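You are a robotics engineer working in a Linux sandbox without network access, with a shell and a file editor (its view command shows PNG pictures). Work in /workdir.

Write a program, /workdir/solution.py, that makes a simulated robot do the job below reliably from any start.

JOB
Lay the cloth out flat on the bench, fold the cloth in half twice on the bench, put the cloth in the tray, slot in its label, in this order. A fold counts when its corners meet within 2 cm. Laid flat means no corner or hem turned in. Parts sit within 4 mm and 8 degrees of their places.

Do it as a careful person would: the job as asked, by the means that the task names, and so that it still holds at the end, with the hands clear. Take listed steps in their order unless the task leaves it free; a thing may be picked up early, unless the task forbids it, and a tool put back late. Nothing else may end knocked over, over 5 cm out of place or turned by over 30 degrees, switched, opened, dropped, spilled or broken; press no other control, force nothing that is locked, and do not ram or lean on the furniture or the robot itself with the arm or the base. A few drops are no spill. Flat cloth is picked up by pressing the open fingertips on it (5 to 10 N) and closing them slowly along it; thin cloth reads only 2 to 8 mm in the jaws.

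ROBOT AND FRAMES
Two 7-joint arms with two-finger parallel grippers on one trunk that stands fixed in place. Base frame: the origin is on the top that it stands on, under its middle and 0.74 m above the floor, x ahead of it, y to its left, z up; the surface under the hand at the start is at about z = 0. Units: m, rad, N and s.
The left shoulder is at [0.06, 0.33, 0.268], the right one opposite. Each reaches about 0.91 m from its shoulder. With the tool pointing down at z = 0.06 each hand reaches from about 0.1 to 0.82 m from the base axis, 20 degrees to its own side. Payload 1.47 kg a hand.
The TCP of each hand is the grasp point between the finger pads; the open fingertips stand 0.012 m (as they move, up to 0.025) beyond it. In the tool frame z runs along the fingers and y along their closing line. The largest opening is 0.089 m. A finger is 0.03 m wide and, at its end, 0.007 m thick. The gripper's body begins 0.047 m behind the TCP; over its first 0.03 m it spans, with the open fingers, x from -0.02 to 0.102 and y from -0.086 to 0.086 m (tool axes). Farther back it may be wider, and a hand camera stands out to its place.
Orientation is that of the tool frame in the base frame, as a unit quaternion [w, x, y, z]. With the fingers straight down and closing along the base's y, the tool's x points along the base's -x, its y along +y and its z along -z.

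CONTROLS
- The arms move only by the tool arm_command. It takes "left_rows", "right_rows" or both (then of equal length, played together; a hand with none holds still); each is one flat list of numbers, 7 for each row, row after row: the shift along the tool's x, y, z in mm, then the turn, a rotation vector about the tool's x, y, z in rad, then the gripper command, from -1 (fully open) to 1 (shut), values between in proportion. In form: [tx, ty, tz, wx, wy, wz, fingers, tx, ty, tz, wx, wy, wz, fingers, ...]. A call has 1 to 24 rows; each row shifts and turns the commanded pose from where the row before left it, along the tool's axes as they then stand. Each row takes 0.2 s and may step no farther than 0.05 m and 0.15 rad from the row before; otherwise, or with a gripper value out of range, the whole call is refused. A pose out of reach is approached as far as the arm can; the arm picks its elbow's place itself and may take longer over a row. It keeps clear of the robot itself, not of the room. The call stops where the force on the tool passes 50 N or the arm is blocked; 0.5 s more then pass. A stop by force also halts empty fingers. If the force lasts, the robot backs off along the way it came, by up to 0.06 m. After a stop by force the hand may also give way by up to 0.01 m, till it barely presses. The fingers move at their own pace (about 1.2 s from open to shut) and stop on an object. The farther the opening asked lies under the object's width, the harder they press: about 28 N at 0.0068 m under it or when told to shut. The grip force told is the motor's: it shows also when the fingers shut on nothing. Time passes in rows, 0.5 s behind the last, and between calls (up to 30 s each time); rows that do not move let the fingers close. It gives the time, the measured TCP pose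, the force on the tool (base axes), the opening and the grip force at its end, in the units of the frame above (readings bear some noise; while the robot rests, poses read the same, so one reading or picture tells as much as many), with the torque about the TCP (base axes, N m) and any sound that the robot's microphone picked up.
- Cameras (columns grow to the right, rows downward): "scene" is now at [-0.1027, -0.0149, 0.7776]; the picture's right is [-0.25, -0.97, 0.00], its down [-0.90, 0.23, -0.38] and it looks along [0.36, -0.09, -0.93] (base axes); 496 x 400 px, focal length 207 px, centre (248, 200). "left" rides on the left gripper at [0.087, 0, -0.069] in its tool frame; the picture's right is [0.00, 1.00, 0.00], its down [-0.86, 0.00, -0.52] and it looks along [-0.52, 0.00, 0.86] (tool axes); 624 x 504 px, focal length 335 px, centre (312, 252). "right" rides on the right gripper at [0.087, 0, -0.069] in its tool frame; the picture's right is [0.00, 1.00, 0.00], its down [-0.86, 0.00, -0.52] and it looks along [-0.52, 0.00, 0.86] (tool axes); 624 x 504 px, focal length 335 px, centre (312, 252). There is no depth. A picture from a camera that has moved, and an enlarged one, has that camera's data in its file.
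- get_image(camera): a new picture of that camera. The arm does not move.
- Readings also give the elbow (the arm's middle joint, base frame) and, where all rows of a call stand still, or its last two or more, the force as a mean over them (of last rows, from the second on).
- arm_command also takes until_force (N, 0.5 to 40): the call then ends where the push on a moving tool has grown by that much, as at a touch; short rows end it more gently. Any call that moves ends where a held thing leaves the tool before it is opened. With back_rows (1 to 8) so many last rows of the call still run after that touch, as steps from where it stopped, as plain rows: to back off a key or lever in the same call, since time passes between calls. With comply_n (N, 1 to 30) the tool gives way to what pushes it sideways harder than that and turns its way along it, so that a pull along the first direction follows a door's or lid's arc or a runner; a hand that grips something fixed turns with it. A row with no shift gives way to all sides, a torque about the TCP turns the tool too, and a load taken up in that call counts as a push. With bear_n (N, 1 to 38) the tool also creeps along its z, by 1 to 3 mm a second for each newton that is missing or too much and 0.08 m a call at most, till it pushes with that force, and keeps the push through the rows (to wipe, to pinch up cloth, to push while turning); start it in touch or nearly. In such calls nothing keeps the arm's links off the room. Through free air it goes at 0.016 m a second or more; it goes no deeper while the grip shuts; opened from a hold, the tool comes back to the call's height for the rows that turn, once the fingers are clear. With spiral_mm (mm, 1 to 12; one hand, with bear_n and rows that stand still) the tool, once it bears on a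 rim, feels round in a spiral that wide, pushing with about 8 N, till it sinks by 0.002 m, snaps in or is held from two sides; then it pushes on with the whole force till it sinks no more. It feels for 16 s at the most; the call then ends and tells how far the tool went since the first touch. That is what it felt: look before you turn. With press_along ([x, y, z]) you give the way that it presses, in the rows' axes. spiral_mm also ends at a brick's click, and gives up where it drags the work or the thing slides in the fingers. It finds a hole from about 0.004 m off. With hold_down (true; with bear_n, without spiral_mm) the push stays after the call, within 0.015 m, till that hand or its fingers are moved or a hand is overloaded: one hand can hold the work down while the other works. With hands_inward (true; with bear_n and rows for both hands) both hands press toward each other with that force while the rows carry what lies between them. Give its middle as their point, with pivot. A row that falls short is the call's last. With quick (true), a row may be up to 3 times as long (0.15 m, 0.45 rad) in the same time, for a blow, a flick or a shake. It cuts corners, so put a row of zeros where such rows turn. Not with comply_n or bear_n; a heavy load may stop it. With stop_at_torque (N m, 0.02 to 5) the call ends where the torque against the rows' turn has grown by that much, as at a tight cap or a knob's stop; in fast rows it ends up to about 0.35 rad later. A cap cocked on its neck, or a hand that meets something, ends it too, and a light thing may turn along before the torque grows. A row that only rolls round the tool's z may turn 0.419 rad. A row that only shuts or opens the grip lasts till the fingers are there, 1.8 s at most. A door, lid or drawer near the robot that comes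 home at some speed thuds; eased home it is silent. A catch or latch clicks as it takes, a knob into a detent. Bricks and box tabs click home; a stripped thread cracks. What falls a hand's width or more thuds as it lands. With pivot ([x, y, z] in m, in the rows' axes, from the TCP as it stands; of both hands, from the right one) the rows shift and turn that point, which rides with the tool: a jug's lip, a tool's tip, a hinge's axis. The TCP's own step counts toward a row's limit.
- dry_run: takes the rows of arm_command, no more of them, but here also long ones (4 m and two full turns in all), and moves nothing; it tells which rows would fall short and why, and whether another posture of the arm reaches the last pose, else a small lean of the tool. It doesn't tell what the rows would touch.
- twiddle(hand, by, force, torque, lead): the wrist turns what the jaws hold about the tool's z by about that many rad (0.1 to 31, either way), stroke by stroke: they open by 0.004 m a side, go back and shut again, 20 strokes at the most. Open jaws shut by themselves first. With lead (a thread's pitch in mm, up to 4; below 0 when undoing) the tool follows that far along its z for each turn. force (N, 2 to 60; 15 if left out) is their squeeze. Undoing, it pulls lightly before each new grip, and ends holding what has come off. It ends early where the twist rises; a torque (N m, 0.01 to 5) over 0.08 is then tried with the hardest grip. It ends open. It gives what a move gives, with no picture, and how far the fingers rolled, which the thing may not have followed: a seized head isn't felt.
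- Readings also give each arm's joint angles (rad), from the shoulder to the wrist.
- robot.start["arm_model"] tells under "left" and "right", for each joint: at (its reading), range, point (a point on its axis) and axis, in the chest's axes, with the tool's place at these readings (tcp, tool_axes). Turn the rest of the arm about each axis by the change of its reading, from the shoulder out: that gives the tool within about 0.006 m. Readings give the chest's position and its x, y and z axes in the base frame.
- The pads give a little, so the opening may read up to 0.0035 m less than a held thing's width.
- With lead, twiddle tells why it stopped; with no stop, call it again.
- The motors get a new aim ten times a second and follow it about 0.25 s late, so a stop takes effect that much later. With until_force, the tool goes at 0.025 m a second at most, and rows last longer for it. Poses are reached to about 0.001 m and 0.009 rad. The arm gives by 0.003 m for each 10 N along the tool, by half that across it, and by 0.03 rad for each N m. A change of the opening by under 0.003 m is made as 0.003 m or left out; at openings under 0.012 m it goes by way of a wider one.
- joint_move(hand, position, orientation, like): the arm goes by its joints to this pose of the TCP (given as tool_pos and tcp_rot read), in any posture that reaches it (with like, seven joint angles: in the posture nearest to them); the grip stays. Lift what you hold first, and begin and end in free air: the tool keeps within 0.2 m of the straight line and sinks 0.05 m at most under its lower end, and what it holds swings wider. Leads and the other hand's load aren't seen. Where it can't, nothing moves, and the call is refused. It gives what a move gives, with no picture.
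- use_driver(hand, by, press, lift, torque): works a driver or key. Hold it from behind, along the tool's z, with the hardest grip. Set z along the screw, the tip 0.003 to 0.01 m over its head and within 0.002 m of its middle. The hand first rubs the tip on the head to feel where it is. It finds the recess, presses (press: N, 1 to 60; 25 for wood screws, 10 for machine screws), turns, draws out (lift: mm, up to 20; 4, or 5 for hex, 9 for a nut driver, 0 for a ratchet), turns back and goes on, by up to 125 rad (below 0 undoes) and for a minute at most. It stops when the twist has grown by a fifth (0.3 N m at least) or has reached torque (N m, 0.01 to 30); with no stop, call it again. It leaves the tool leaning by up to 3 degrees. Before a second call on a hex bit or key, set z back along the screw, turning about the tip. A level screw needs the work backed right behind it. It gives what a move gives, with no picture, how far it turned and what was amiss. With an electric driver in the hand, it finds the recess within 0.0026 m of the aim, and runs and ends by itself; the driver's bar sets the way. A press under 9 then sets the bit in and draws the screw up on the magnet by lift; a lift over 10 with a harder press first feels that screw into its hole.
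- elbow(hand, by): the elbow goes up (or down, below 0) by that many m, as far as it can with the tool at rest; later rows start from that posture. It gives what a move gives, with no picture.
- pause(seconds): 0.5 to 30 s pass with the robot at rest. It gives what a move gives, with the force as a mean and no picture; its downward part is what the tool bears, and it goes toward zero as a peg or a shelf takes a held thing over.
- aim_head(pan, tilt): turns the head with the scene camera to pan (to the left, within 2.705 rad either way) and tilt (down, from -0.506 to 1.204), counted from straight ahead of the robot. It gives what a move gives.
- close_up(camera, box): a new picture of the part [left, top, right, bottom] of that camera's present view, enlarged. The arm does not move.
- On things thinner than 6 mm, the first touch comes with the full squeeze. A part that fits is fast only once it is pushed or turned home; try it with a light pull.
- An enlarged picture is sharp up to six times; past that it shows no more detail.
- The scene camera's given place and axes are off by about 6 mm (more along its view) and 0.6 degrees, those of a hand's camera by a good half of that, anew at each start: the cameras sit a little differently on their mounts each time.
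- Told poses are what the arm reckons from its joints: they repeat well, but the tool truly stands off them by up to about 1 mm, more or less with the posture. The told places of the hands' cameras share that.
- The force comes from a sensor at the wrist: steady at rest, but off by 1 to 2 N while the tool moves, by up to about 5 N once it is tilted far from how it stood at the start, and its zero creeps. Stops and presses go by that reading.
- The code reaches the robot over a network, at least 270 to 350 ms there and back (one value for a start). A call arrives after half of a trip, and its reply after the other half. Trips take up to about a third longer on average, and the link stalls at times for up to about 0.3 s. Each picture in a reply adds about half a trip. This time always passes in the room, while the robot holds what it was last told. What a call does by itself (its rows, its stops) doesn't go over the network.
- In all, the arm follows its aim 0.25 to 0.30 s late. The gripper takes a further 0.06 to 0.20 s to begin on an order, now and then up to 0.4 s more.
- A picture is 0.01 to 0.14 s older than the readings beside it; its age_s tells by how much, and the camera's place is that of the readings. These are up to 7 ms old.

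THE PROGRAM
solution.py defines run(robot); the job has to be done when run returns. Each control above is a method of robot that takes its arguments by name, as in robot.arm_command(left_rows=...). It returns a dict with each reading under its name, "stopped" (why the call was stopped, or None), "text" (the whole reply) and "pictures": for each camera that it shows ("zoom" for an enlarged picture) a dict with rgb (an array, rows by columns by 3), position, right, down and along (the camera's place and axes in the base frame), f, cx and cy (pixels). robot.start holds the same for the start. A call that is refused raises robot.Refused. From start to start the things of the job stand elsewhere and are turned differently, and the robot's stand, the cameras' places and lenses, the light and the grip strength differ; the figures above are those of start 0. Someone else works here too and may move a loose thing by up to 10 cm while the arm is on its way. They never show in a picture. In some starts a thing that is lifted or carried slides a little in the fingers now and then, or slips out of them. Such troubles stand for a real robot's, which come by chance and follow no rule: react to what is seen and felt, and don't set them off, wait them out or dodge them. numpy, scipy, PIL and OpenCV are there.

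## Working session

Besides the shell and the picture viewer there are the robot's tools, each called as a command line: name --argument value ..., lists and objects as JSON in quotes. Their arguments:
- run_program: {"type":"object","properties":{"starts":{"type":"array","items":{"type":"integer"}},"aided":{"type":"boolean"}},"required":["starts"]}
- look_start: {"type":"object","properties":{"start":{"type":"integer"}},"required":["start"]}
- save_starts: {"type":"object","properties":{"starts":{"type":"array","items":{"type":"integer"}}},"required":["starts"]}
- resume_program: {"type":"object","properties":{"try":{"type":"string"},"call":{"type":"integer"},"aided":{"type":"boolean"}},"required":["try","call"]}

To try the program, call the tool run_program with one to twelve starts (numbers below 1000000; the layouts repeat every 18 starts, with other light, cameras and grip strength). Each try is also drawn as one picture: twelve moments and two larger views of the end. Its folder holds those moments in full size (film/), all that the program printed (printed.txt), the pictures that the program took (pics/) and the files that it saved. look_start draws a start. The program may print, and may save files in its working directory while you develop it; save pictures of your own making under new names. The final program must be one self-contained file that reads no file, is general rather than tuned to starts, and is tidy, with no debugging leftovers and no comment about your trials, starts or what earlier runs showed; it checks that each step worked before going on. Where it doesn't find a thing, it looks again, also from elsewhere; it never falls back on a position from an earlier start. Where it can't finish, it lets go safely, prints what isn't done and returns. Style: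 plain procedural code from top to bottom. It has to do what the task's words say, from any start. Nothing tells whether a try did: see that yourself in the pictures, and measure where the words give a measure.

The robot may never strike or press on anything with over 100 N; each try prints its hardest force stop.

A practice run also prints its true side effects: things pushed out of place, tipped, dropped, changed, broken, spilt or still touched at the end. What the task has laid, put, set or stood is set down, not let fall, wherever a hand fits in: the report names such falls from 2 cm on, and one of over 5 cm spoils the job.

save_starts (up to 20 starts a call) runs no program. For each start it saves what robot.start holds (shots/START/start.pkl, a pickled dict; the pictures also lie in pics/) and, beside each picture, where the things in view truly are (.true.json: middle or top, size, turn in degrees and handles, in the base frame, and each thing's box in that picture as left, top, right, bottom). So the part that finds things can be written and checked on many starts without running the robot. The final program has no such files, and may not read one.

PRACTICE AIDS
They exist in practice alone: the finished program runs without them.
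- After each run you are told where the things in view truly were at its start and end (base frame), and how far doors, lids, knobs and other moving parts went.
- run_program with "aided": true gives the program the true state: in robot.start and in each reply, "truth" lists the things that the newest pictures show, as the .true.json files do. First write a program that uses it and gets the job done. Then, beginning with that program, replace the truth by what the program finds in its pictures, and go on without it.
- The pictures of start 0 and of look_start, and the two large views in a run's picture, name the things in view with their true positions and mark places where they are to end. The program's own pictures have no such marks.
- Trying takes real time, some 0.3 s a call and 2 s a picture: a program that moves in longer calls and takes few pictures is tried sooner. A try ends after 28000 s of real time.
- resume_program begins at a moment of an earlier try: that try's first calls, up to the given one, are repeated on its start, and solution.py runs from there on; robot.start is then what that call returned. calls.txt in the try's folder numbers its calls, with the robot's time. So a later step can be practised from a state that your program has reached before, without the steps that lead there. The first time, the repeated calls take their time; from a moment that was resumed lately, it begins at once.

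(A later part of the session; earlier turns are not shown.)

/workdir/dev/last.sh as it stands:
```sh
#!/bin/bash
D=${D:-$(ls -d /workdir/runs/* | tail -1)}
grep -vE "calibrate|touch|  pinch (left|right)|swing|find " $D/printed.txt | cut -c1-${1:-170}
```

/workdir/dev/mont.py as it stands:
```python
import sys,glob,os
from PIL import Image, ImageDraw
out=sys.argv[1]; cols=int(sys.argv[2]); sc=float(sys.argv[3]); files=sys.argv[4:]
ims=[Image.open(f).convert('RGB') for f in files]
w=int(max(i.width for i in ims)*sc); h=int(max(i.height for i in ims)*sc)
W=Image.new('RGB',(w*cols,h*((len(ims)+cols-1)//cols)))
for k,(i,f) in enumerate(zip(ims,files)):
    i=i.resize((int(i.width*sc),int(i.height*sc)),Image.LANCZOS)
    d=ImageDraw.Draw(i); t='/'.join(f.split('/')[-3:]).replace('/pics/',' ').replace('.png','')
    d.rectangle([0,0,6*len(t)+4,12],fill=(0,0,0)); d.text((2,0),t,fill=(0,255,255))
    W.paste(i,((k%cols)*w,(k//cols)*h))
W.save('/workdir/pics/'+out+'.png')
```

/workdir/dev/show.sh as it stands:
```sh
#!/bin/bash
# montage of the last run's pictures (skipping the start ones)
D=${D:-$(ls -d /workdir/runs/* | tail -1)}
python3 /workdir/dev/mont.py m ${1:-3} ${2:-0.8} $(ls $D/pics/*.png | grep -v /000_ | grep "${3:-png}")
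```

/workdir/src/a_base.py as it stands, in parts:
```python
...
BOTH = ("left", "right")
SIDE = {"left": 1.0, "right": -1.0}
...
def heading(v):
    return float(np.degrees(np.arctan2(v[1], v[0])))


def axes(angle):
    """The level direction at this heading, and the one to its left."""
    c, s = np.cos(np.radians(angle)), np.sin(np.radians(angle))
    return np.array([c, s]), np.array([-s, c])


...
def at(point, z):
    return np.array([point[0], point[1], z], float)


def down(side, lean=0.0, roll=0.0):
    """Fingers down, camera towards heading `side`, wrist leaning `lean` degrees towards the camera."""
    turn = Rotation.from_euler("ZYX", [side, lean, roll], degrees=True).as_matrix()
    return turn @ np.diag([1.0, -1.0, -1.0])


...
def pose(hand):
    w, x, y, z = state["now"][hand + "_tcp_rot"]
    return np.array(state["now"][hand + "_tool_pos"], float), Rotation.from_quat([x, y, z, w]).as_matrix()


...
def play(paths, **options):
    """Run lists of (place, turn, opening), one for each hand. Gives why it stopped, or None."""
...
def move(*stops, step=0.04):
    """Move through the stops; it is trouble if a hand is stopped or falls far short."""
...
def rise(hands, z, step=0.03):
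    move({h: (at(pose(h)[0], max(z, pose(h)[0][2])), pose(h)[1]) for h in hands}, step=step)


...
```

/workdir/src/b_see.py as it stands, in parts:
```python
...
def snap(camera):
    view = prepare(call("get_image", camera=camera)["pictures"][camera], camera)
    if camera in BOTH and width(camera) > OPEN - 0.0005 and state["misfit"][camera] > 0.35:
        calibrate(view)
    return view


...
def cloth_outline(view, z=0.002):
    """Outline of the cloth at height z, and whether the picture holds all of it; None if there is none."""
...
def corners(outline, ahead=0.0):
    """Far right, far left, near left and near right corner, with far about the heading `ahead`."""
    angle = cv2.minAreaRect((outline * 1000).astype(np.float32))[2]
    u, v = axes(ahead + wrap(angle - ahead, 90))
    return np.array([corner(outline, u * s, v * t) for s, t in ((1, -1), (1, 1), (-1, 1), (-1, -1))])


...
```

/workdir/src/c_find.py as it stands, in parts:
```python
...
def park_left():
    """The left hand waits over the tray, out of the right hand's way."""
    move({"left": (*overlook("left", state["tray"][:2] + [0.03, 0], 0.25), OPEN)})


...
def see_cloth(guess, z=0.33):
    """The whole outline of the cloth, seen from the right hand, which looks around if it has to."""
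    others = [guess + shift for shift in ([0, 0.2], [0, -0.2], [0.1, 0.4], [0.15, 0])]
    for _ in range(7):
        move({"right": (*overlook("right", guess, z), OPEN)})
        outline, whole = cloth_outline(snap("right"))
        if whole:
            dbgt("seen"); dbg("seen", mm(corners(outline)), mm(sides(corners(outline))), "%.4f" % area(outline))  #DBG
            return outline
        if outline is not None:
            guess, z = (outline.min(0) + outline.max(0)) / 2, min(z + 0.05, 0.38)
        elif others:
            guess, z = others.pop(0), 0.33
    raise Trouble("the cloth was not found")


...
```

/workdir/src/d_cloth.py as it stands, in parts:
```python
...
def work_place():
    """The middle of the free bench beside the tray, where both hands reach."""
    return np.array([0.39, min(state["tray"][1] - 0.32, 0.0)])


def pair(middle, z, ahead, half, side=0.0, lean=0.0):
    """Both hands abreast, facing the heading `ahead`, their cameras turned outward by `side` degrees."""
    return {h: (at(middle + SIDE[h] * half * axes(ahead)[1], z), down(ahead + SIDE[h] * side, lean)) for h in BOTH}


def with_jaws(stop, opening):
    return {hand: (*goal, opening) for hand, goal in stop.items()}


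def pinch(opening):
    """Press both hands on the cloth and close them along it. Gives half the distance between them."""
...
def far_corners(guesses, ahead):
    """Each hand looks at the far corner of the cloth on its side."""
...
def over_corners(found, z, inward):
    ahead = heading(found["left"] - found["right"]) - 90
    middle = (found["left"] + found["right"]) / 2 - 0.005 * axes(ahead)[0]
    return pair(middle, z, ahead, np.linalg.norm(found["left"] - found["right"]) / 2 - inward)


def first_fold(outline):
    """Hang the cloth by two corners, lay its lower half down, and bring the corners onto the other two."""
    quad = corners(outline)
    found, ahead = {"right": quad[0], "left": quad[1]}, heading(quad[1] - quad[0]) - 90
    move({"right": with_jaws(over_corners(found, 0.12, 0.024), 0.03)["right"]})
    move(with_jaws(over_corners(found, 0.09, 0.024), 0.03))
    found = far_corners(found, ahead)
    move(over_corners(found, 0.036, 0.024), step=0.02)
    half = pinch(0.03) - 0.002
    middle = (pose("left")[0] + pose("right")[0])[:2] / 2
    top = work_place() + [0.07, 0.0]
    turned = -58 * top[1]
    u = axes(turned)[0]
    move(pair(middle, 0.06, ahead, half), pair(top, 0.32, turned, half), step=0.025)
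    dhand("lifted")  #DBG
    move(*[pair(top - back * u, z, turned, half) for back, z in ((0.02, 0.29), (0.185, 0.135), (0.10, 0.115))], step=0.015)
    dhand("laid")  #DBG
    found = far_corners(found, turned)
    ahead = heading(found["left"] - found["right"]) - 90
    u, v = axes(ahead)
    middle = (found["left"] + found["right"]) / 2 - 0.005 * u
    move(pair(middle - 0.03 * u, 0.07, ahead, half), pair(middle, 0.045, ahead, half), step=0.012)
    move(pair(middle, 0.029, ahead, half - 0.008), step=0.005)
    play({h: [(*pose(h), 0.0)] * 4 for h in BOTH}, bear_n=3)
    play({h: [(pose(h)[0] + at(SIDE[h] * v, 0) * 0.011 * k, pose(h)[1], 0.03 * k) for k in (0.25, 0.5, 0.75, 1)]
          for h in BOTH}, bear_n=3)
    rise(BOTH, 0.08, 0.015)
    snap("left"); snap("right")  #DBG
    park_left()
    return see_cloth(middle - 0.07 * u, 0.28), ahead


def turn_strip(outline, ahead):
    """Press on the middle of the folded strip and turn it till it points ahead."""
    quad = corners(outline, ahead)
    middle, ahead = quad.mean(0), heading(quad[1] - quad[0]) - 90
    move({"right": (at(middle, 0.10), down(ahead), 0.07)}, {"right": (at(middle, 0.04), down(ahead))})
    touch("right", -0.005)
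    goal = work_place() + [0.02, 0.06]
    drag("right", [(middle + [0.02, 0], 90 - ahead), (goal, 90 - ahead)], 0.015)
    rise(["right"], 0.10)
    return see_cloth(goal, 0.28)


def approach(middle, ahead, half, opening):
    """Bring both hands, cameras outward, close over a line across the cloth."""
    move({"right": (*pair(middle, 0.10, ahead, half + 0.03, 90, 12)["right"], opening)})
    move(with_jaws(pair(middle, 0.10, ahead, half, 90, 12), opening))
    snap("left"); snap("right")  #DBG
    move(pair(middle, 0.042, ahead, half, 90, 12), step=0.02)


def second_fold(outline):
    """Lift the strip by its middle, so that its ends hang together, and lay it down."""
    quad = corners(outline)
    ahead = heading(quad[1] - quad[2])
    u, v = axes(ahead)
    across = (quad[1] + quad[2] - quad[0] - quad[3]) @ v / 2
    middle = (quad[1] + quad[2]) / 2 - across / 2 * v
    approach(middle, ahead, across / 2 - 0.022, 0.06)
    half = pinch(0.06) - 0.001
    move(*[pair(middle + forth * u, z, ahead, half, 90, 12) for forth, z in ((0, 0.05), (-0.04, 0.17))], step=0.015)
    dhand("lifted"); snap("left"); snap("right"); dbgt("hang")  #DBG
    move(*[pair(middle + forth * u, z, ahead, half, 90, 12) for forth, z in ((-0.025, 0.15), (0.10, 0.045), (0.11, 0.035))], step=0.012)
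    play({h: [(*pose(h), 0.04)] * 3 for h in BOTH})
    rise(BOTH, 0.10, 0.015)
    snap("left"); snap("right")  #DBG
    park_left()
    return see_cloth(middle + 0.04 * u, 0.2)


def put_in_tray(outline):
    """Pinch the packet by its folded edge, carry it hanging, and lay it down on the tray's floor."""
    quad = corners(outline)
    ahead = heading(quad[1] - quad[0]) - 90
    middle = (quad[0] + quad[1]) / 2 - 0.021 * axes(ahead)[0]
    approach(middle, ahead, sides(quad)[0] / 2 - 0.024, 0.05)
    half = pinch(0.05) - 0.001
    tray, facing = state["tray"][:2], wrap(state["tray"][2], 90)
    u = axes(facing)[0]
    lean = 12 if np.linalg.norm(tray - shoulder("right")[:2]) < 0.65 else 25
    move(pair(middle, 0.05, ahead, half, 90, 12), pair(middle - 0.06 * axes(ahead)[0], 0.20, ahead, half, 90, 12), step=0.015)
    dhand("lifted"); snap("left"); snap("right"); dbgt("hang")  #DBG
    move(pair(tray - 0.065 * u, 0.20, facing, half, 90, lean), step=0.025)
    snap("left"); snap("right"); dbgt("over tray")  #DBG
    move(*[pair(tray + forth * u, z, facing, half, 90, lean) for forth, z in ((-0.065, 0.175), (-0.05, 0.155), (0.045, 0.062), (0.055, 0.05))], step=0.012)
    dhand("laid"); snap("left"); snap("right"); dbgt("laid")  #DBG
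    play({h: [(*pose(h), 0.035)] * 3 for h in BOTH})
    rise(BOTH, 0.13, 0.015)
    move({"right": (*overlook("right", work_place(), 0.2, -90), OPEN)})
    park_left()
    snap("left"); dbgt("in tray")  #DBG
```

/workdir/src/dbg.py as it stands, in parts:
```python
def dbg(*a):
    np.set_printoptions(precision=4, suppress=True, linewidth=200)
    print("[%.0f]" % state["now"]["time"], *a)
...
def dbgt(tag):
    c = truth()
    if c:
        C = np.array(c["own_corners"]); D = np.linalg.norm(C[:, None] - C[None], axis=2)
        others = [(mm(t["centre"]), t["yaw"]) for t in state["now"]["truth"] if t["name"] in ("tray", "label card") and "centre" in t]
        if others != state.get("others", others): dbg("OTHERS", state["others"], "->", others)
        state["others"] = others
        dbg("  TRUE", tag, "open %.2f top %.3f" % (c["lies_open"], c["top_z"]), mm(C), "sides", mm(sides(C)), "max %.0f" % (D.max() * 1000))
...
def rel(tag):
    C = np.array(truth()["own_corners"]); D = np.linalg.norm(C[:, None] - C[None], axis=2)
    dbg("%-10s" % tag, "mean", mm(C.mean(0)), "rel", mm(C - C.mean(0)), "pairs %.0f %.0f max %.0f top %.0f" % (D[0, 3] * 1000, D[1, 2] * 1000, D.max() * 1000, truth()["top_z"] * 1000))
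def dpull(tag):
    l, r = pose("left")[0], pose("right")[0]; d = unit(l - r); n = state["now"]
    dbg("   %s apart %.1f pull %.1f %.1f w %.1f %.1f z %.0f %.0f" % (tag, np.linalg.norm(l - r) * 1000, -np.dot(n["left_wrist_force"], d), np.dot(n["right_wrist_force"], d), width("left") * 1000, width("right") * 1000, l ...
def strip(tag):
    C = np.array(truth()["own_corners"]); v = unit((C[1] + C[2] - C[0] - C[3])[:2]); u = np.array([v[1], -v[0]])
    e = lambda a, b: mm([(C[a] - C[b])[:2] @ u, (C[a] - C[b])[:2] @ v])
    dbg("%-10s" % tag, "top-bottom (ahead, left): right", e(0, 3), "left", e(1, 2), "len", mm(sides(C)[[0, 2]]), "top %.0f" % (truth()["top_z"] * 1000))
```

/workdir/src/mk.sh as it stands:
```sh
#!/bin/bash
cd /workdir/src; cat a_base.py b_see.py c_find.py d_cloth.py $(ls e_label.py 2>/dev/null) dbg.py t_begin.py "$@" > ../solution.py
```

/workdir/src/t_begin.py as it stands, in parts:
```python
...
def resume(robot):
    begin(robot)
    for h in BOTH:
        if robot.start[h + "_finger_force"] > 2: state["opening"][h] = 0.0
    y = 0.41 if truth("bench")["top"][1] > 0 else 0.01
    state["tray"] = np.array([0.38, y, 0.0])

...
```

resume_program --try "032_start22" --call 12 --aided true

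```text
start 22: the program ran to its end; ended at 96 s after 34 calls; force stops 0; side effects: none; picture: runs/036_start22/film.png
truly, at the start (base frame, m): cloth middle [0.213, -0.71, 0.006], its own corners [[0.334, -0.832, 0.003], [0.365, -0.625, 0.005], [0.075, -0.61, 0.001], [0.068, -0.747, 0.001]], 59% lying open; bench top [0.225, -0.22, 0.0], turned 90.0 degrees; tray top [0.38, 0.01, 0.014], turned 90.0 degrees; label card middle [0.55, -0.03, 0.035], turned 90.0 degrees; tray middle [0.38, 0.01, 0.037], turned 90.0 degrees; fabric project board middle [0.42, 0.01, 0.012], turned 90.0 degrees
truly, at the end (base frame, m): cloth middle [0.411, -0.25, 0.002], its own corners [[0.559, -0.183, 0.001], [0.266, -0.174, 0.002], [0.269, -0.172, 0.001], [0.555, -0.197, 0.001]], 49% lying open; bench top [0.225, -0.22, 0.0], turned 90.0 degrees; tray top [0.38, 0.01, 0.014], turned 90.0 degrees; label card middle [0.55, -0.03, 0.035], turned 90.0 degrees; tray middle [0.38, 0.01, 0.037], turned 90.0 degrees; fabric project board middle [0.42, 0.01, 0.012], turned 90.0 degrees
[31] calibrate right [-0.6 -1.2  6.3  1.3  0.6 -0. ] 1.29
[36]   TRUE corners open 0.95 top 0.008 [[524, -467, 3], [539, -189, 5], [239, -173, 1], [249, -453, 1]] sides [278, 300, 280, 275] max 409
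[36] far corners [523, -468] [542, -190]
[41] touch left [ 0.5364 -0.2137  0.0271]
[43] touch right [ 0.5203 -0.4438  0.0264]
[51]    pinch left [0.5374, -0.2157, 0.0268] F [-0.5, -1.0, 7.1] w 0.002 q [0.836, 1.311, 0.056, 0.539, -0.056, 1.285, 0.801]
[51]    pinch right [0.521, -0.4432, 0.0259] F [0.3, 0.3, 6.7] w 0.0025 q [-0.208, 0.361, -0.033, 2.231, 0.024, 0.546, -0.197]
[51]    pinched apart 228.1 pull 1.0 0.3 w 2.0 2.5 z 27 26
[55]    lifted apart 230.9 pull 3.9 3.5 w 2.0 2.5 z 315 315
[55]   TRUE hang open 0.13 top 0.301 [[503, -420, 277], [421, -190, 282], [380, -182, 24], [478, -439, 41]] sides [244, 261, 276, 238] max 368
[62]    laid apart 233.0 pull 5.8 5.9 w 2.0 2.8 z 117 115
[62]   TRUE corners open 0.49 top 0.102 [[408, -454, 77], [327, -221, 83], [371, -185, 1], [441, -455, 1]] sides [247, 100, 279, 83] max 282
[62] far corners [442, -455] [375, -187]
[66]    over apart 232.2 pull 5.8 5.3 w 2.0 2.8 z 45 45
[66] over       top-bottom (ahead, left): right [7, 18] left [-2, -17] len [244, 279] top 31
[70]    down apart 229.5 pull 2.5 2.7 w 2.0 2.5 z 27 27
[70] down       top-bottom (ahead, left): right [7, 12] left [-1, -16] len [255, 283] top 14
[74] up         top-bottom (ahead, left): right [14, -3] left [-1, 2] len [290, 284] top 14
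[80] calibrate right [-0.4 -1.2  5.9  1.8 -0.8  0.4] 0.36
[80]   TRUE seen open 0.50 top 0.014 [[456, -456, 1], [368, -180, 2], [370, -182, 1], [442, -457, 1]] sides [290, 3, 284, 14] max 290
[80] seen [[454, -455], [368, -180], [226, -220], [320, -507]] [288, 148, 303, 144] 0.0407
[85] touch right [ 0.3417 -0.3393  0.0206]
[96] calibrate right [-0.1 -1.8  6.1 -4.4 -3.   1.6] 6.42
[96]   TRUE seen open 0.49 top 0.013 [[559, -183, 1], [266, -174, 2], [269, -172, 1], [555, -197, 1]] sides [293, 4, 287, 15] max 293
[96] seen [[556, -328], [558, -183], [269, -174], [258, -319]] [145, 289, 145, 297] 0.0401
[96] turned     top-bottom (ahead, left): right [14, -3] left [-2, 3] len [293, 287] top 13
```

```bash
cd /workdir && dev/show.sh 4 0.62
```

```text
(no output)
```

View /workdir/pics/m.png

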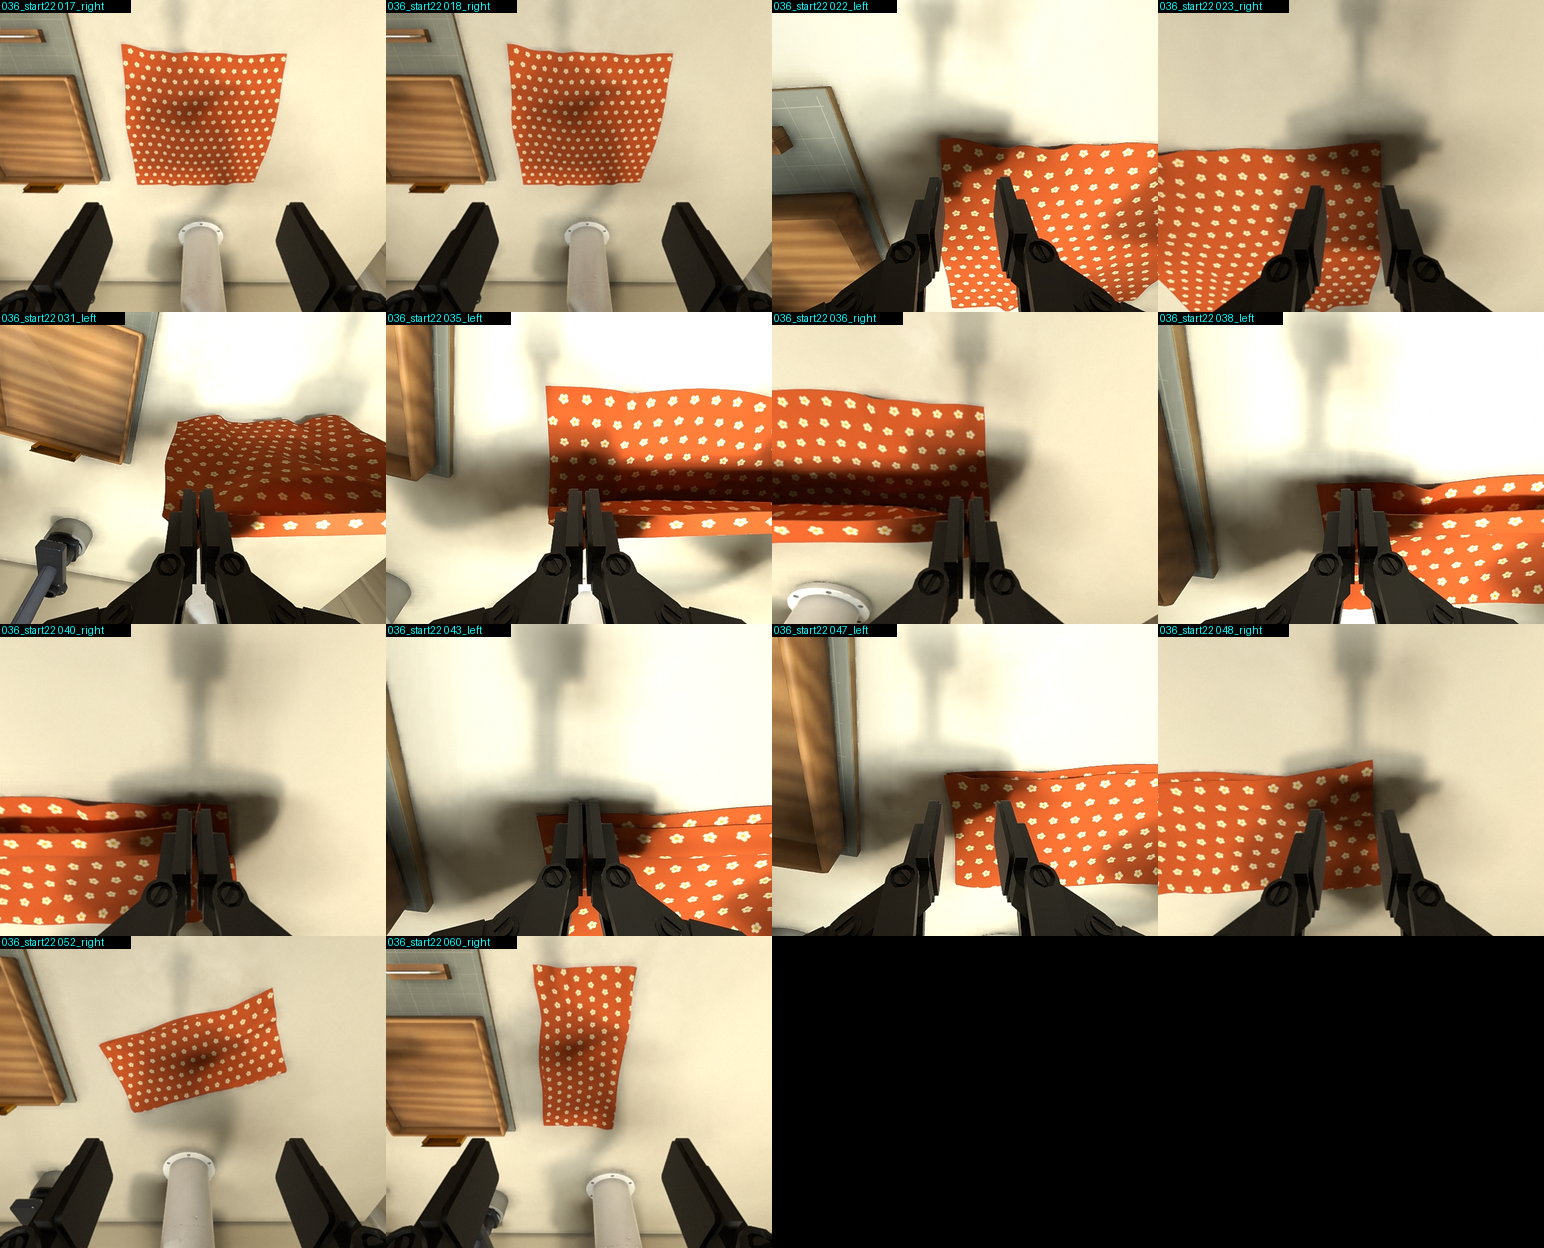

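```bash
cd /workdir/src && python3 - <<'EOF'
s=open('d_cloth.py').read()
a=s.index('def first_fold'); b=s.index('def turn_strip')
s=s[:a]+'''def first_fold(outline):
    """Hang the cloth by two corners, lay its lower half down, and bring the corners onto the other two."""
    quad = corners(outline)
    found, ahead = {"right": quad[0], "left": quad[1]}, heading(quad[1] - quad[0]) - 90
    move({"right": with_jaws(over_corners(found, 0.12, 0.024), 0.03)["right"]})
    move(with_jaws(over_corners(found, 0.09, 0.024), 0.03))
    found = far_corners(found, ahead)
    move(over_corners(found, 0.036, 0.024), step=0.02)
    half = pinch(0.03) + 0.0015
    middle = (pose("left")[0] + pose("right")[0])[:2] / 2
    top = work_place() + [0.07, 0.0]
    turned = -58 * top[1]
    u = axes(turned)[0]
    move(pair(middle, 0.06, ahead, half), pair(top, 0.32, turned, half), step=0.025)
    dpull("lifted")  #DBG
    move(*[pair(top - back * u, z, turned, half) for back, z in ((0.02, 0.29), (0.185, 0.135), (0.10, 0.115))], step=0.015)
    found = far_corners(found, turned)
    found["right"] = found["right"] - 0.013 * u
    ahead = heading(found["left"] - found["right"]) - 90
    u, v = axes(ahead)
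    middle = (found["left"] + found["right"]) / 2 - 0.005 * u
    move(pair(middle - 0.03 * u, 0.07, ahead, half), pair(middle, 0.045, ahead, half), step=0.012)
    dpull("over"); strip("over")  #DBG
    move(pair(middle, 0.029, ahead, half - 0.004), step=0.005)
    play({h: [(*pose(h), 0.0)] * 4 for h in BOTH}, bear_n=3)
    play({h: [(pose(h)[0] + at(SIDE[h] * v, 0) * 0.011 * k, pose(h)[1], 0.03 * k) for k in (0.25, 0.5, 0.75, 1)]
          for h in BOTH}, bear_n=3)
    rise(BOTH, 0.08, 0.015)
    snap("left"); snap("right"); strip("fold 1")  #DBG
    park_left()
    return see_cloth(middle - 0.07 * u, 0.28), ahead


'''+s[b:]
a=s.index('def second_fold'); b=s.index('def put_in_tray')
s=s[:a]+'''def second_fold(outline):
    """Lift the strip by its middle, so that its ends hang together, and lay it down."""
    strip("turned")  #DBG
    quad = corners(outline)
    ahead = heading(quad[1] - quad[2])
    u, v = axes(ahead)
    across = (quad[1] + quad[2] - quad[0] - quad[3]) @ v / 2
    middle = (quad[1] + quad[2]) / 2 - across / 2 * v - 0.003 * u
    approach(middle, ahead, across / 2 - 0.016, 0.06)
    half = pinch(0.06) + 0.001
    snap("left"); snap("right"); dbgt("pinched"); dpull("pinched")  #DBG
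    top = middle - 0.07 * u
    move(pair(middle, 0.05, ahead, half, 90, 12), pair(middle, 0.16, ahead, half, 90, 12), pair(top, 0.17, ahead, half, 90, 12), step=0.015)
    snap("left"); snap("right"); rel("hang"); dpull("hang")  #DBG
    for forth, z in ((0.02, 0.15), (0.07, 0.13), (0.13, 0.085), (0.18, 0.04), (0.19, 0.035)):
        move(pair(top + forth * u, z, ahead, half, 90, 12), step=0.012)
        snap("left"); rel("%.3f" % forth)  #DBG
    play({h: [(*pose(h), 0.04)] * 3 for h in BOTH})
    rise(BOTH, 0.10, 0.015)
    snap("left"); snap("right"); rel("fold 2")  #DBG
    park_left()
    return see_cloth(middle + 0.06 * u, 0.2)


'''+s[b:]
open('d_cloth.py','w').write(s)
s=open('c_find.py').read()
s=s.replace('dbgt("seen"); dbg("seen"','dbg("seen"')
open('c_find.py','w').write(s)
EOF
cat > t_x.py <<'EOF'

def run(robot):
    resume(robot)
    outline, ahead = first_fold(cloth_outline(snap("right"))[0])
    outline = turn_strip(outline, ahead)
    outline = second_fold(outline)
EOF
./mk.sh t_x.py
```

```text
(no output)
```

resume_program --try "032_start22" --call 12 --aided true

```text
start 22: the program ran to its end; ended at 149 s after 60 calls; force stops 0; side effects: none; picture: runs/037_start22/film.png
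truly, at the start (base frame, m): cloth middle [0.213, -0.71, 0.006], its own corners [[0.334, -0.832, 0.003], [0.365, -0.625, 0.005], [0.075, -0.61, 0.001], [0.068, -0.747, 0.001]], 59% lying open; bench top [0.225, -0.22, 0.0], turned 90.0 degrees; tray top [0.38, 0.01, 0.014], turned 90.0 degrees; label card middle [0.55, -0.03, 0.035], turned 90.0 degrees; tray middle [0.38, 0.01, 0.037], turned 90.0 degrees; fabric project board middle [0.42, 0.01, 0.012], turned 90.0 degrees
truly, at the end (base frame, m): cloth middle [0.476, -0.251, 0.005], its own corners [[0.429, -0.152, 0.002], [0.402, -0.189, 0.002], [0.398, -0.19, 0.002], [0.4, -0.193, 0.001]], 27% lying open; bench top [0.225, -0.22, 0.0], turned 90.0 degrees; tray top [0.38, 0.01, 0.014], turned 90.0 degrees; label card middle [0.55, -0.03, 0.035], turned 90.0 degrees; tray middle [0.38, 0.01, 0.037], turned 90.0 degrees; fabric project board middle [0.42, 0.01, 0.012], turned 90.0 degrees
30.0 pull 3.1 3.1 w 2.0 2.5 z 313 317
[62]   TRUE corners open 0.48 top 0.102 [[410, -452, 77], [331, -227, 79], [374, -185, 1], [440, -456, 1]] sides [238, 98, 279, 82] max 280
[62] far corners [442, -456] [378, -186]
[66]    over apart 230.7 pull 3.1 3.0 w 2.0 2.5 z 45 44
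[66] over       top-bottom (ahead, left): right [-7, 17] left [-1, -21] len [241, 280] top 31
[73] fold 1     top-bottom (ahead, left): right [-5, -5] left [0, 4] len [294, 285] top 26
[79] calibrate right [-0.5 -0.9  6.2  4.3 -0.1  0.1] 0.40
[79] seen [[444, -460], [372, -180], [230, -219], [322, -506]] [289, 147, 302, 130] 0.0393
[85] touch right [ 0.3408 -0.3405  0.0204]
[95] calibrate right [-0.5 -1.4  6.3 -1.  -0.4  0.8] 8.80
[95] seen [[559, -316], [554, -187], [264, -179], [263, -325]] [129, 290, 146, 296] 0.0389
[95] turned     top-bottom (ahead, left): right [1, -3] left [1, 3] len [295, 289] top 24
[108] touch left [ 0.4051 -0.1998  0.026 ]
[110] touch right [ 0.4034 -0.3049  0.0251]
[119]    pinch left [0.4058, -0.2019, 0.0295] F [-1.0, -0.2, 6.5] w 0.0031 q [0.991, 0.7, -0.026, 1.695, 0.253, 0.588, 2.307]
[119]    pinch right [0.4037, -0.3051, 0.0283] F [-0.5, 0.8, 7.3] w 0.0028 q [-0.138, 0.038, 0.159, 2.693, 0.475, 0.436, 1.178]
[119]   TRUE pinched open 0.40 top 0.030 [[525, -176, 1], [287, -184, 2], [290, -187, 1], [531, -193, 1]] sides [238, 4, 241, 18] max 244
[119]    pinched apart 103.2 pull 0.1 0.9 w 3.1 2.8 z 30 28
[124] hang       mean [328, -186, 14] rel [[6, 15, 6], [-13, -7, 6], [-4, -3, -3], [11, -4, -8]] pairs 24 13 max 28 top 168
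[124]    hang apart 105.2 pull -0.2 0.6 w 3.1 2.8 z 164 167
[127] 0.020      mean [346, -185, 3] rel [[10, 15, 3], [-5, -6, 1], [-6, -3, -2], [-1, -6, -2]] pairs 24 4 max 26 top 152
[129] 0.070      mean [365, -182, 2] rel [[42, 22, 0], [-12, -8, 2], [-17, -6, 0], [-13, -10, 0]] pairs 64 6 max 65 top 131
[132] 0.130      mean [375, -181, 2] rel [[23, 28, -1], [-5, -8, 1], [-11, -8, 0], [-7, -12, -1]] pairs 50 6 max 50 top 86
[135] 0.180      mean [400, -182, 2] rel [[22, 29, -1], [-5, -9, 1], [-11, -8, 0], [-7, -13, -1]] pairs 51 6 max 51 top 42
[136] 0.190      mean [408, -182, 2] rel [[21, 30, 0], [-4, -9, 1], [-10, -9, 0], [-7, -12, -1]] pairs 50 6 max 50 top 37
[141] fold 2     mean [407, -181, 2] rel [[22, 29, 0], [-5, -8, 0], [-9, -9, 0], [-7, -12, -1]] pairs 50 4 max 50 top 28
[148] calibrate right [-0.4 -1.1  6.2  1.5 -1.5 -0.3] 0.54
[148] seen [[544, -325], [543, -180], [427, -154], [400, -333]] [145, 119, 182, 145] 0.0215
```

```bash
cd /workdir && dev/last.sh; python3 dev/mont.py m 4 0.62 $(ls runs/037*/pics/*.png | tail -16)
```

```text
[37]   TRUE corners open 0.95 top 0.008 [[524, -467, 3], [539, -189, 5], [239, -173, 1], [249, -453, 1]] sides [278, 300, 280, 275] max 409
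[37] far corners [523, -468] [542, -190]
[55]    lifted apart 230.0 pull 3.1 3.1 w 2.0 2.5 z 313 317
[62]   TRUE corners open 0.48 top 0.102 [[410, -452, 77], [331, -227, 79], [374, -185, 1], [440, -456, 1]] sides [238, 98, 279, 82] max 280
[62] far corners [442, -456] [378, -186]
[66]    over apart 230.7 pull 3.1 3.0 w 2.0 2.5 z 45 44
[66] over       top-bottom (ahead, left): right [-7, 17] left [-1, -21] len [241, 280] top 31
[73] fold 1     top-bottom (ahead, left): right [-5, -5] left [0, 4] len [294, 285] top 26
[79] seen [[444, -460], [372, -180], [230, -219], [322, -506]] [289, 147, 302, 130] 0.0393
[95] seen [[559, -316], [554, -187], [264, -179], [263, -325]] [129, 290, 146, 296] 0.0389
[95] turned     top-bottom (ahead, left): right [1, -3] left [1, 3] len [295, 289] top 24
[119]   TRUE pinched open 0.40 top 0.030 [[525, -176, 1], [287, -184, 2], [290, -187, 1], [531, -193, 1]] sides [238, 4, 241, 18] max 244
[119]    pinched apart 103.2 pull 0.1 0.9 w 3.1 2.8 z 30 28
[124] hang       mean [328, -186, 14] rel [[6, 15, 6], [-13, -7, 6], [-4, -3, -3], [11, -4, -8]] pairs 24 13 max 28 top 168
[124]    hang apart 105.2 pull -0.2 0.6 w 3.1 2.8 z 164 167
[127] 0.020      mean [346, -185, 3] rel [[10, 15, 3], [-5, -6, 1], [-6, -3, -2], [-1, -6, -2]] pairs 24 4 max 26 top 152
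[129] 0.070      mean [365, -182, 2] rel [[42, 22, 0], [-12, -8, 2], [-17, -6, 0], [-13, -10, 0]] pairs 64 6 max 65 top 131
[132] 0.130      mean [375, -181, 2] rel [[23, 28, -1], [-5, -8, 1], [-11, -8, 0], [-7, -12, -1]] pairs 50 6 max 50 top 86
[135] 0.180      mean [400, -182, 2] rel [[22, 29, -1], [-5, -9, 1], [-11, -8, 0], [-7, -13, -1]] pairs 51 6 max 51 top 42
[136] 0.190      mean [408, -182, 2] rel [[21, 30, 0], [-4, -9, 1], [-10, -9, 0], [-7, -12, -1]] pairs 50 6 max 50 top 37
[141] fold 2     mean [407, -181, 2] rel [[22, 29, 0], [-5, -8, 0], [-9, -9, 0], [-7, -12, -1]] pairs 50 4 max 50 top 28
[148] seen [[544, -325], [543, -180], [427, -154], [400, -333]] [145, 119, 182, 145] 0.0215
```

View /workdir/pics/m.png

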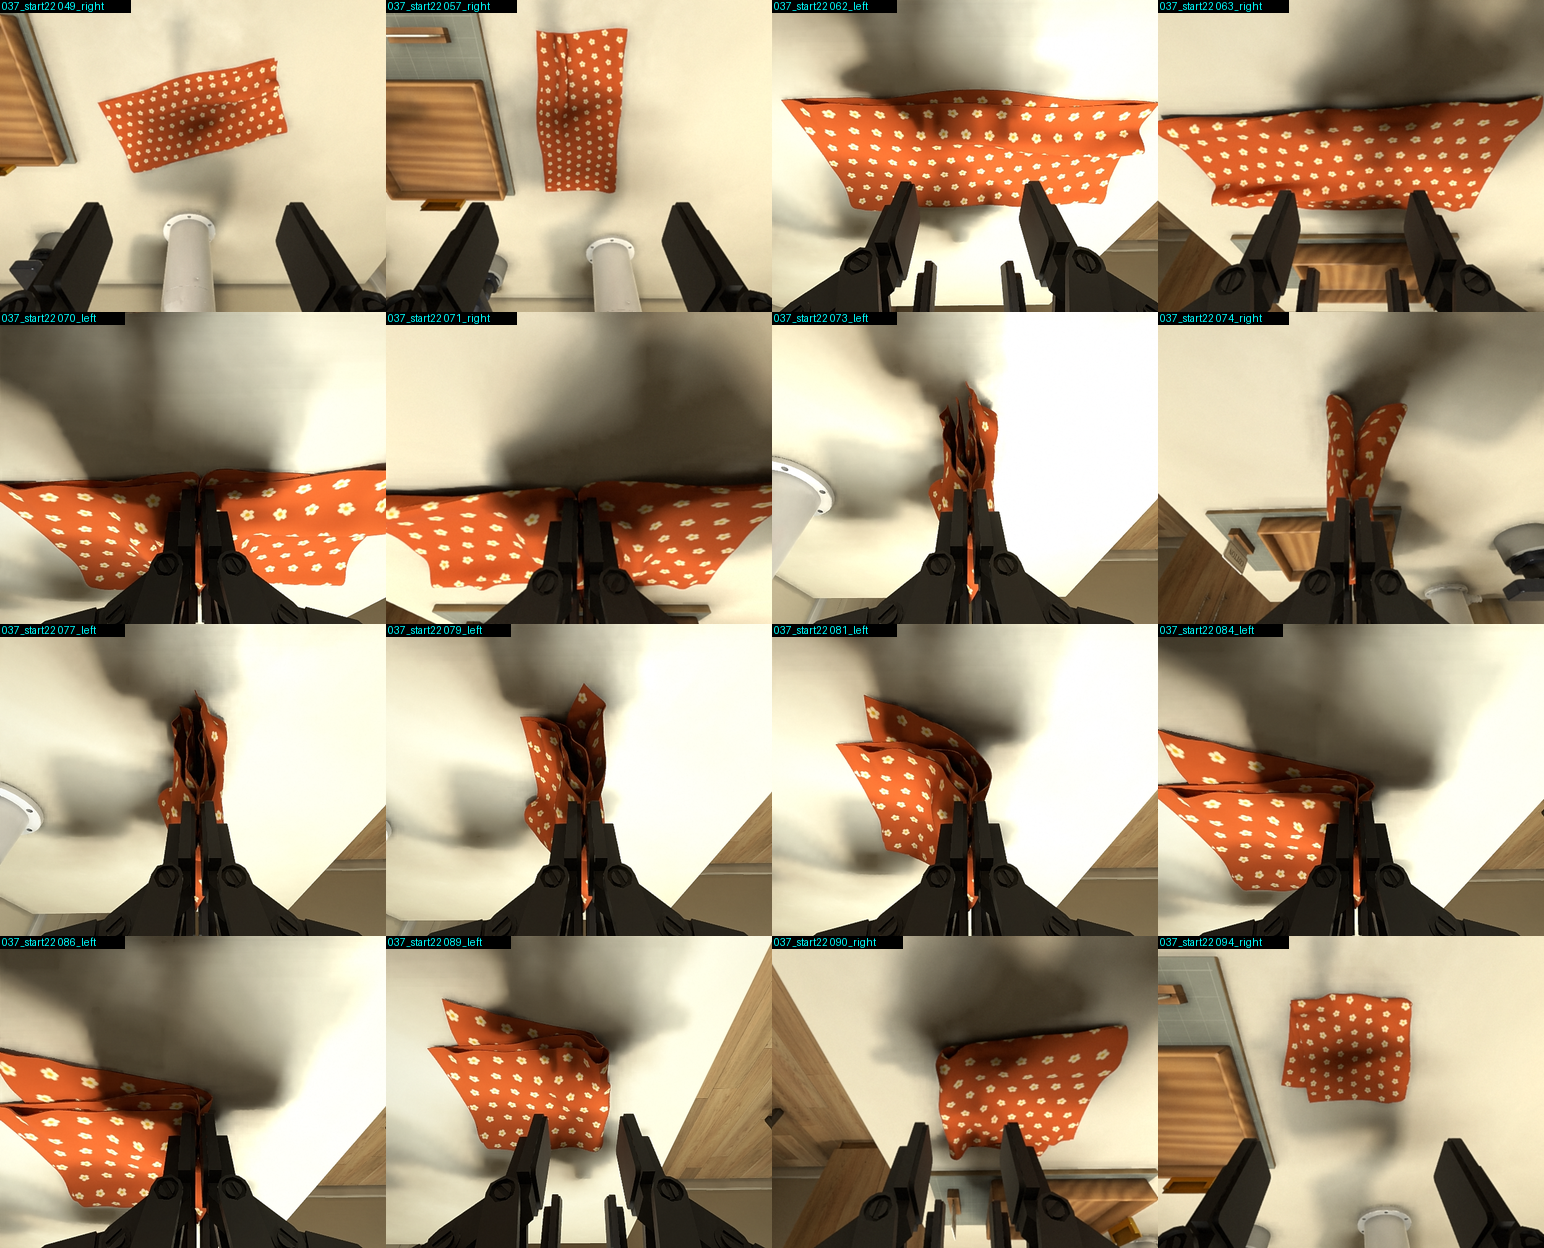

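```bash
cd /workdir/src && python3 - <<'EOF'
s=open('d_cloth.py').read()
a=s.index('    move(*[pair(top - back * u, z, turned, half)'); b=s.index('    dpull("over")')
s=s[:a]+'''    move(*[pair(top - back * u, z, turned, half) for back, z in ((0.02, 0.29), (0.185, 0.135), (0.175, 0.09), (0.13, 0.06))], step=0.015)
    for short, z in ((0.035, 0.043), (0.005, 0.037)):
        found = far_corners(found, turned)
        found["right"] = found["right"] - 0.011 * u
        ahead = heading(found["left"] - found["right"]) - 90
        u, v = axes(ahead)
        middle = (found["left"] + found["right"]) / 2 - short * u
        move(pair(middle, z, ahead, half), step=0.012)
'''+s[b:]
open('d_cloth.py','w').write(s)
EOF
./mk.sh t_x.py
```

```text
(no output)
```

resume_program --try "032_start22" --call 12 --aided true

```text
start 22: the program ran to its end; ended at 148 s after 63 calls; force stops 0; side effects: none; picture: runs/038_start22/film.png
truly, at the start (base frame, m): cloth middle [0.213, -0.71, 0.006], its own corners [[0.334, -0.832, 0.003], [0.365, -0.625, 0.005], [0.075, -0.61, 0.001], [0.068, -0.747, 0.001]], 59% lying open; bench top [0.225, -0.22, 0.0], turned 90.0 degrees; tray top [0.38, 0.01, 0.014], turned 90.0 degrees; label card middle [0.55, -0.03, 0.035], turned 90.0 degrees; tray middle [0.38, 0.01, 0.037], turned 90.0 degrees; fabric project board middle [0.42, 0.01, 0.012], turned 90.0 degrees
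truly, at the end (base frame, m): cloth middle [0.479, -0.254, 0.004], its own corners [[0.412, -0.187, 0.001], [0.407, -0.198, 0.004], [0.399, -0.177, 0.003], [0.405, -0.187, 0.002]], 26% lying open; bench top [0.225, -0.22, 0.0], turned 90.0 degrees; tray top [0.38, 0.01, 0.014], turned 90.0 degrees; label card middle [0.55, -0.03, 0.035], turned 90.0 degrees; tray middle [0.38, 0.01, 0.037], turned 90.0 degrees; fabric project board middle [0.42, 0.01, 0.012], turned 90.0 degrees
, 279, 63] max 279
[62] far corners [442, -457] [377, -186]
[66]   TRUE corners open 0.56 top 0.029 [[401, -445, 6], [348, -211, 6], [389, -177, 2], [436, -456, 1]] sides [240, 53, 283, 37] max 283
[66] far corners [438, -455] [393, -178]
[68]    over apart 230.8 pull 3.5 3.6 w 2.0 2.5 z 37 36
[68] over       top-bottom (ahead, left): right [-4, 16] left [-19, -21] len [248, 284] top 22
[75] fold 1     top-bottom (ahead, left): right [-3, -1] left [-19, -4] len [291, 294] top 14
[80] calibrate right [-0.4 -1.2  6.1  1.8 -0.9  0.5] 0.42
[80] seen [[437, -459], [407, -168], [250, -183], [293, -485]] [292, 158, 305, 146] 0.0426
[86] touch right [ 0.3461 -0.3243  0.0204]
[96] calibrate right [ 0.1 -1.6  6.2 -2.3 -4.4  2.4] 12.23
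[96] seen [[558, -323], [554, -177], [265, -172], [256, -325]] [146, 290, 153, 302] 0.0417
[96] turned     top-bottom (ahead, left): right [-2, 0] left [-19, -4] len [291, 295] top 15
[109] touch left [ 0.4067 -0.1907  0.0257]
[111] touch right [ 0.4057 -0.308   0.0254]
[117]    pinch left [0.4082, -0.1936, 0.029] F [0.0, -0.1, 7.4] w 0.0031 q [0.969, 0.682, -0.012, 1.73, 0.248, 0.565, 2.314]
[117]    pinch right [0.4063, -0.308, 0.0289] F [-1.3, 0.9, 6.9] w 0.0036 q [-0.168, 0.047, 0.173, 2.679, 0.489, 0.452, 1.145]
[117]   TRUE pinched open 0.43 top 0.025 [[526, -178, 2], [285, -197, 2], [286, -175, 1], [525, -176, 1]] sides [242, 22, 239, 2] max 242
[117]    pinched apart 114.4 pull 0.1 0.9 w 3.1 3.6 z 29 29
[122] hang       mean [326, -182, 16] rel [[9, -1, -3], [-14, -12, 11], [-3, 9, -6], [9, 4, -3]] pairs 5 29 max 31 top 160
[122]    hang apart 116.3 pull 0.6 1.0 w 3.1 3.6 z 163 167
[125] 0.020      mean [349, -180, 4] rel [[10, -1, -3], [-14, -12, 9], [-7, 9, -3], [9, 4, -3]] pairs 5 25 max 30 top 146
[127] 0.070      mean [362, -180, 1] rel [[11, -1, 0], [-2, -11, 1], [-11, 9, 0], [1, 2, 0]] pairs 10 22 max 24 top 126
[130] 0.130      mean [376, -179, 2] rel [[9, -1, -1], [1, -10, 1], [-10, 10, 0], [1, 0, -1]] pairs 8 23 max 23 top 81
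[133] 0.180      mean [398, -185, 2] rel [[8, 0, -1], [1, -11, 1], [-9, 9, 0], [1, 1, -1]] pairs 7 22 max 22 top 36
[134] 0.190      mean [406, -186, 2] rel [[5, 1, -2], [1, -11, 2], [-7, 10, 0], [-1, 1, 0]] pairs 6 22 max 22 top 31
[139] fold 2     mean [406, -187, 2] rel [[6, 0, -2], [1, -11, 2], [-7, 10, 0], [-1, 0, 0]] pairs 7 22 max 22 top 22
[147] calibrate right [-0.5 -1.   6.   2.1 -1.8 -2. ] 0.85
[147] seen [[548, -322], [543, -167], [399, -178], [397, -336]] [155, 144, 158, 152] 0.0211
```

```bash
cd /workdir && dev/last.sh | head -12; python3 dev/mont.py m 4 0.62 $(ls runs/038*/pics/*.png | tail -22 | head -12) $(ls runs/038*/pics/*.png | tail -10 | sed -n '1p;4p;8p;10p')
```

```text
[37]   TRUE corners open 0.95 top 0.008 [[524, -467, 3], [539, -189, 5], [239, -173, 1], [249, -453, 1]] sides [278, 300, 280, 275] max 409
[37] far corners [523, -468] [542, -190]
[55]    lifted apart 230.0 pull 3.1 3.1 w 2.0 2.5 z 313 317
[62]   TRUE corners open 0.59 top 0.047 [[381, -461, 21], [302, -236, 24], [373, -185, 1], [441, -456, 1]] sides [238, 90, 279, 63] max 279
[62] far corners [442, -457] [377, -186]
[66]   TRUE corners open 0.56 top 0.029 [[401, -445, 6], [348, -211, 6], [389, -177, 2], [436, -456, 1]] sides [240, 53, 283, 37] max 283
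[66] far corners [438, -455] [393, -178]
[68]    over apart 230.8 pull 3.5 3.6 w 2.0 2.5 z 37 36
[68] over       top-bottom (ahead, left): right [-4, 16] left [-19, -21] len [248, 284] top 22
[75] fold 1     top-bottom (ahead, left): right [-3, -1] left [-19, -4] len [291, 294] top 14
[80] seen [[437, -459], [407, -168], [250, -183], [293, -485]] [292, 158, 305, 146] 0.0426
[96] seen [[558, -323], [554, -177], [265, -172], [256, -325]] [146, 290, 153, 302] 0.0417
```

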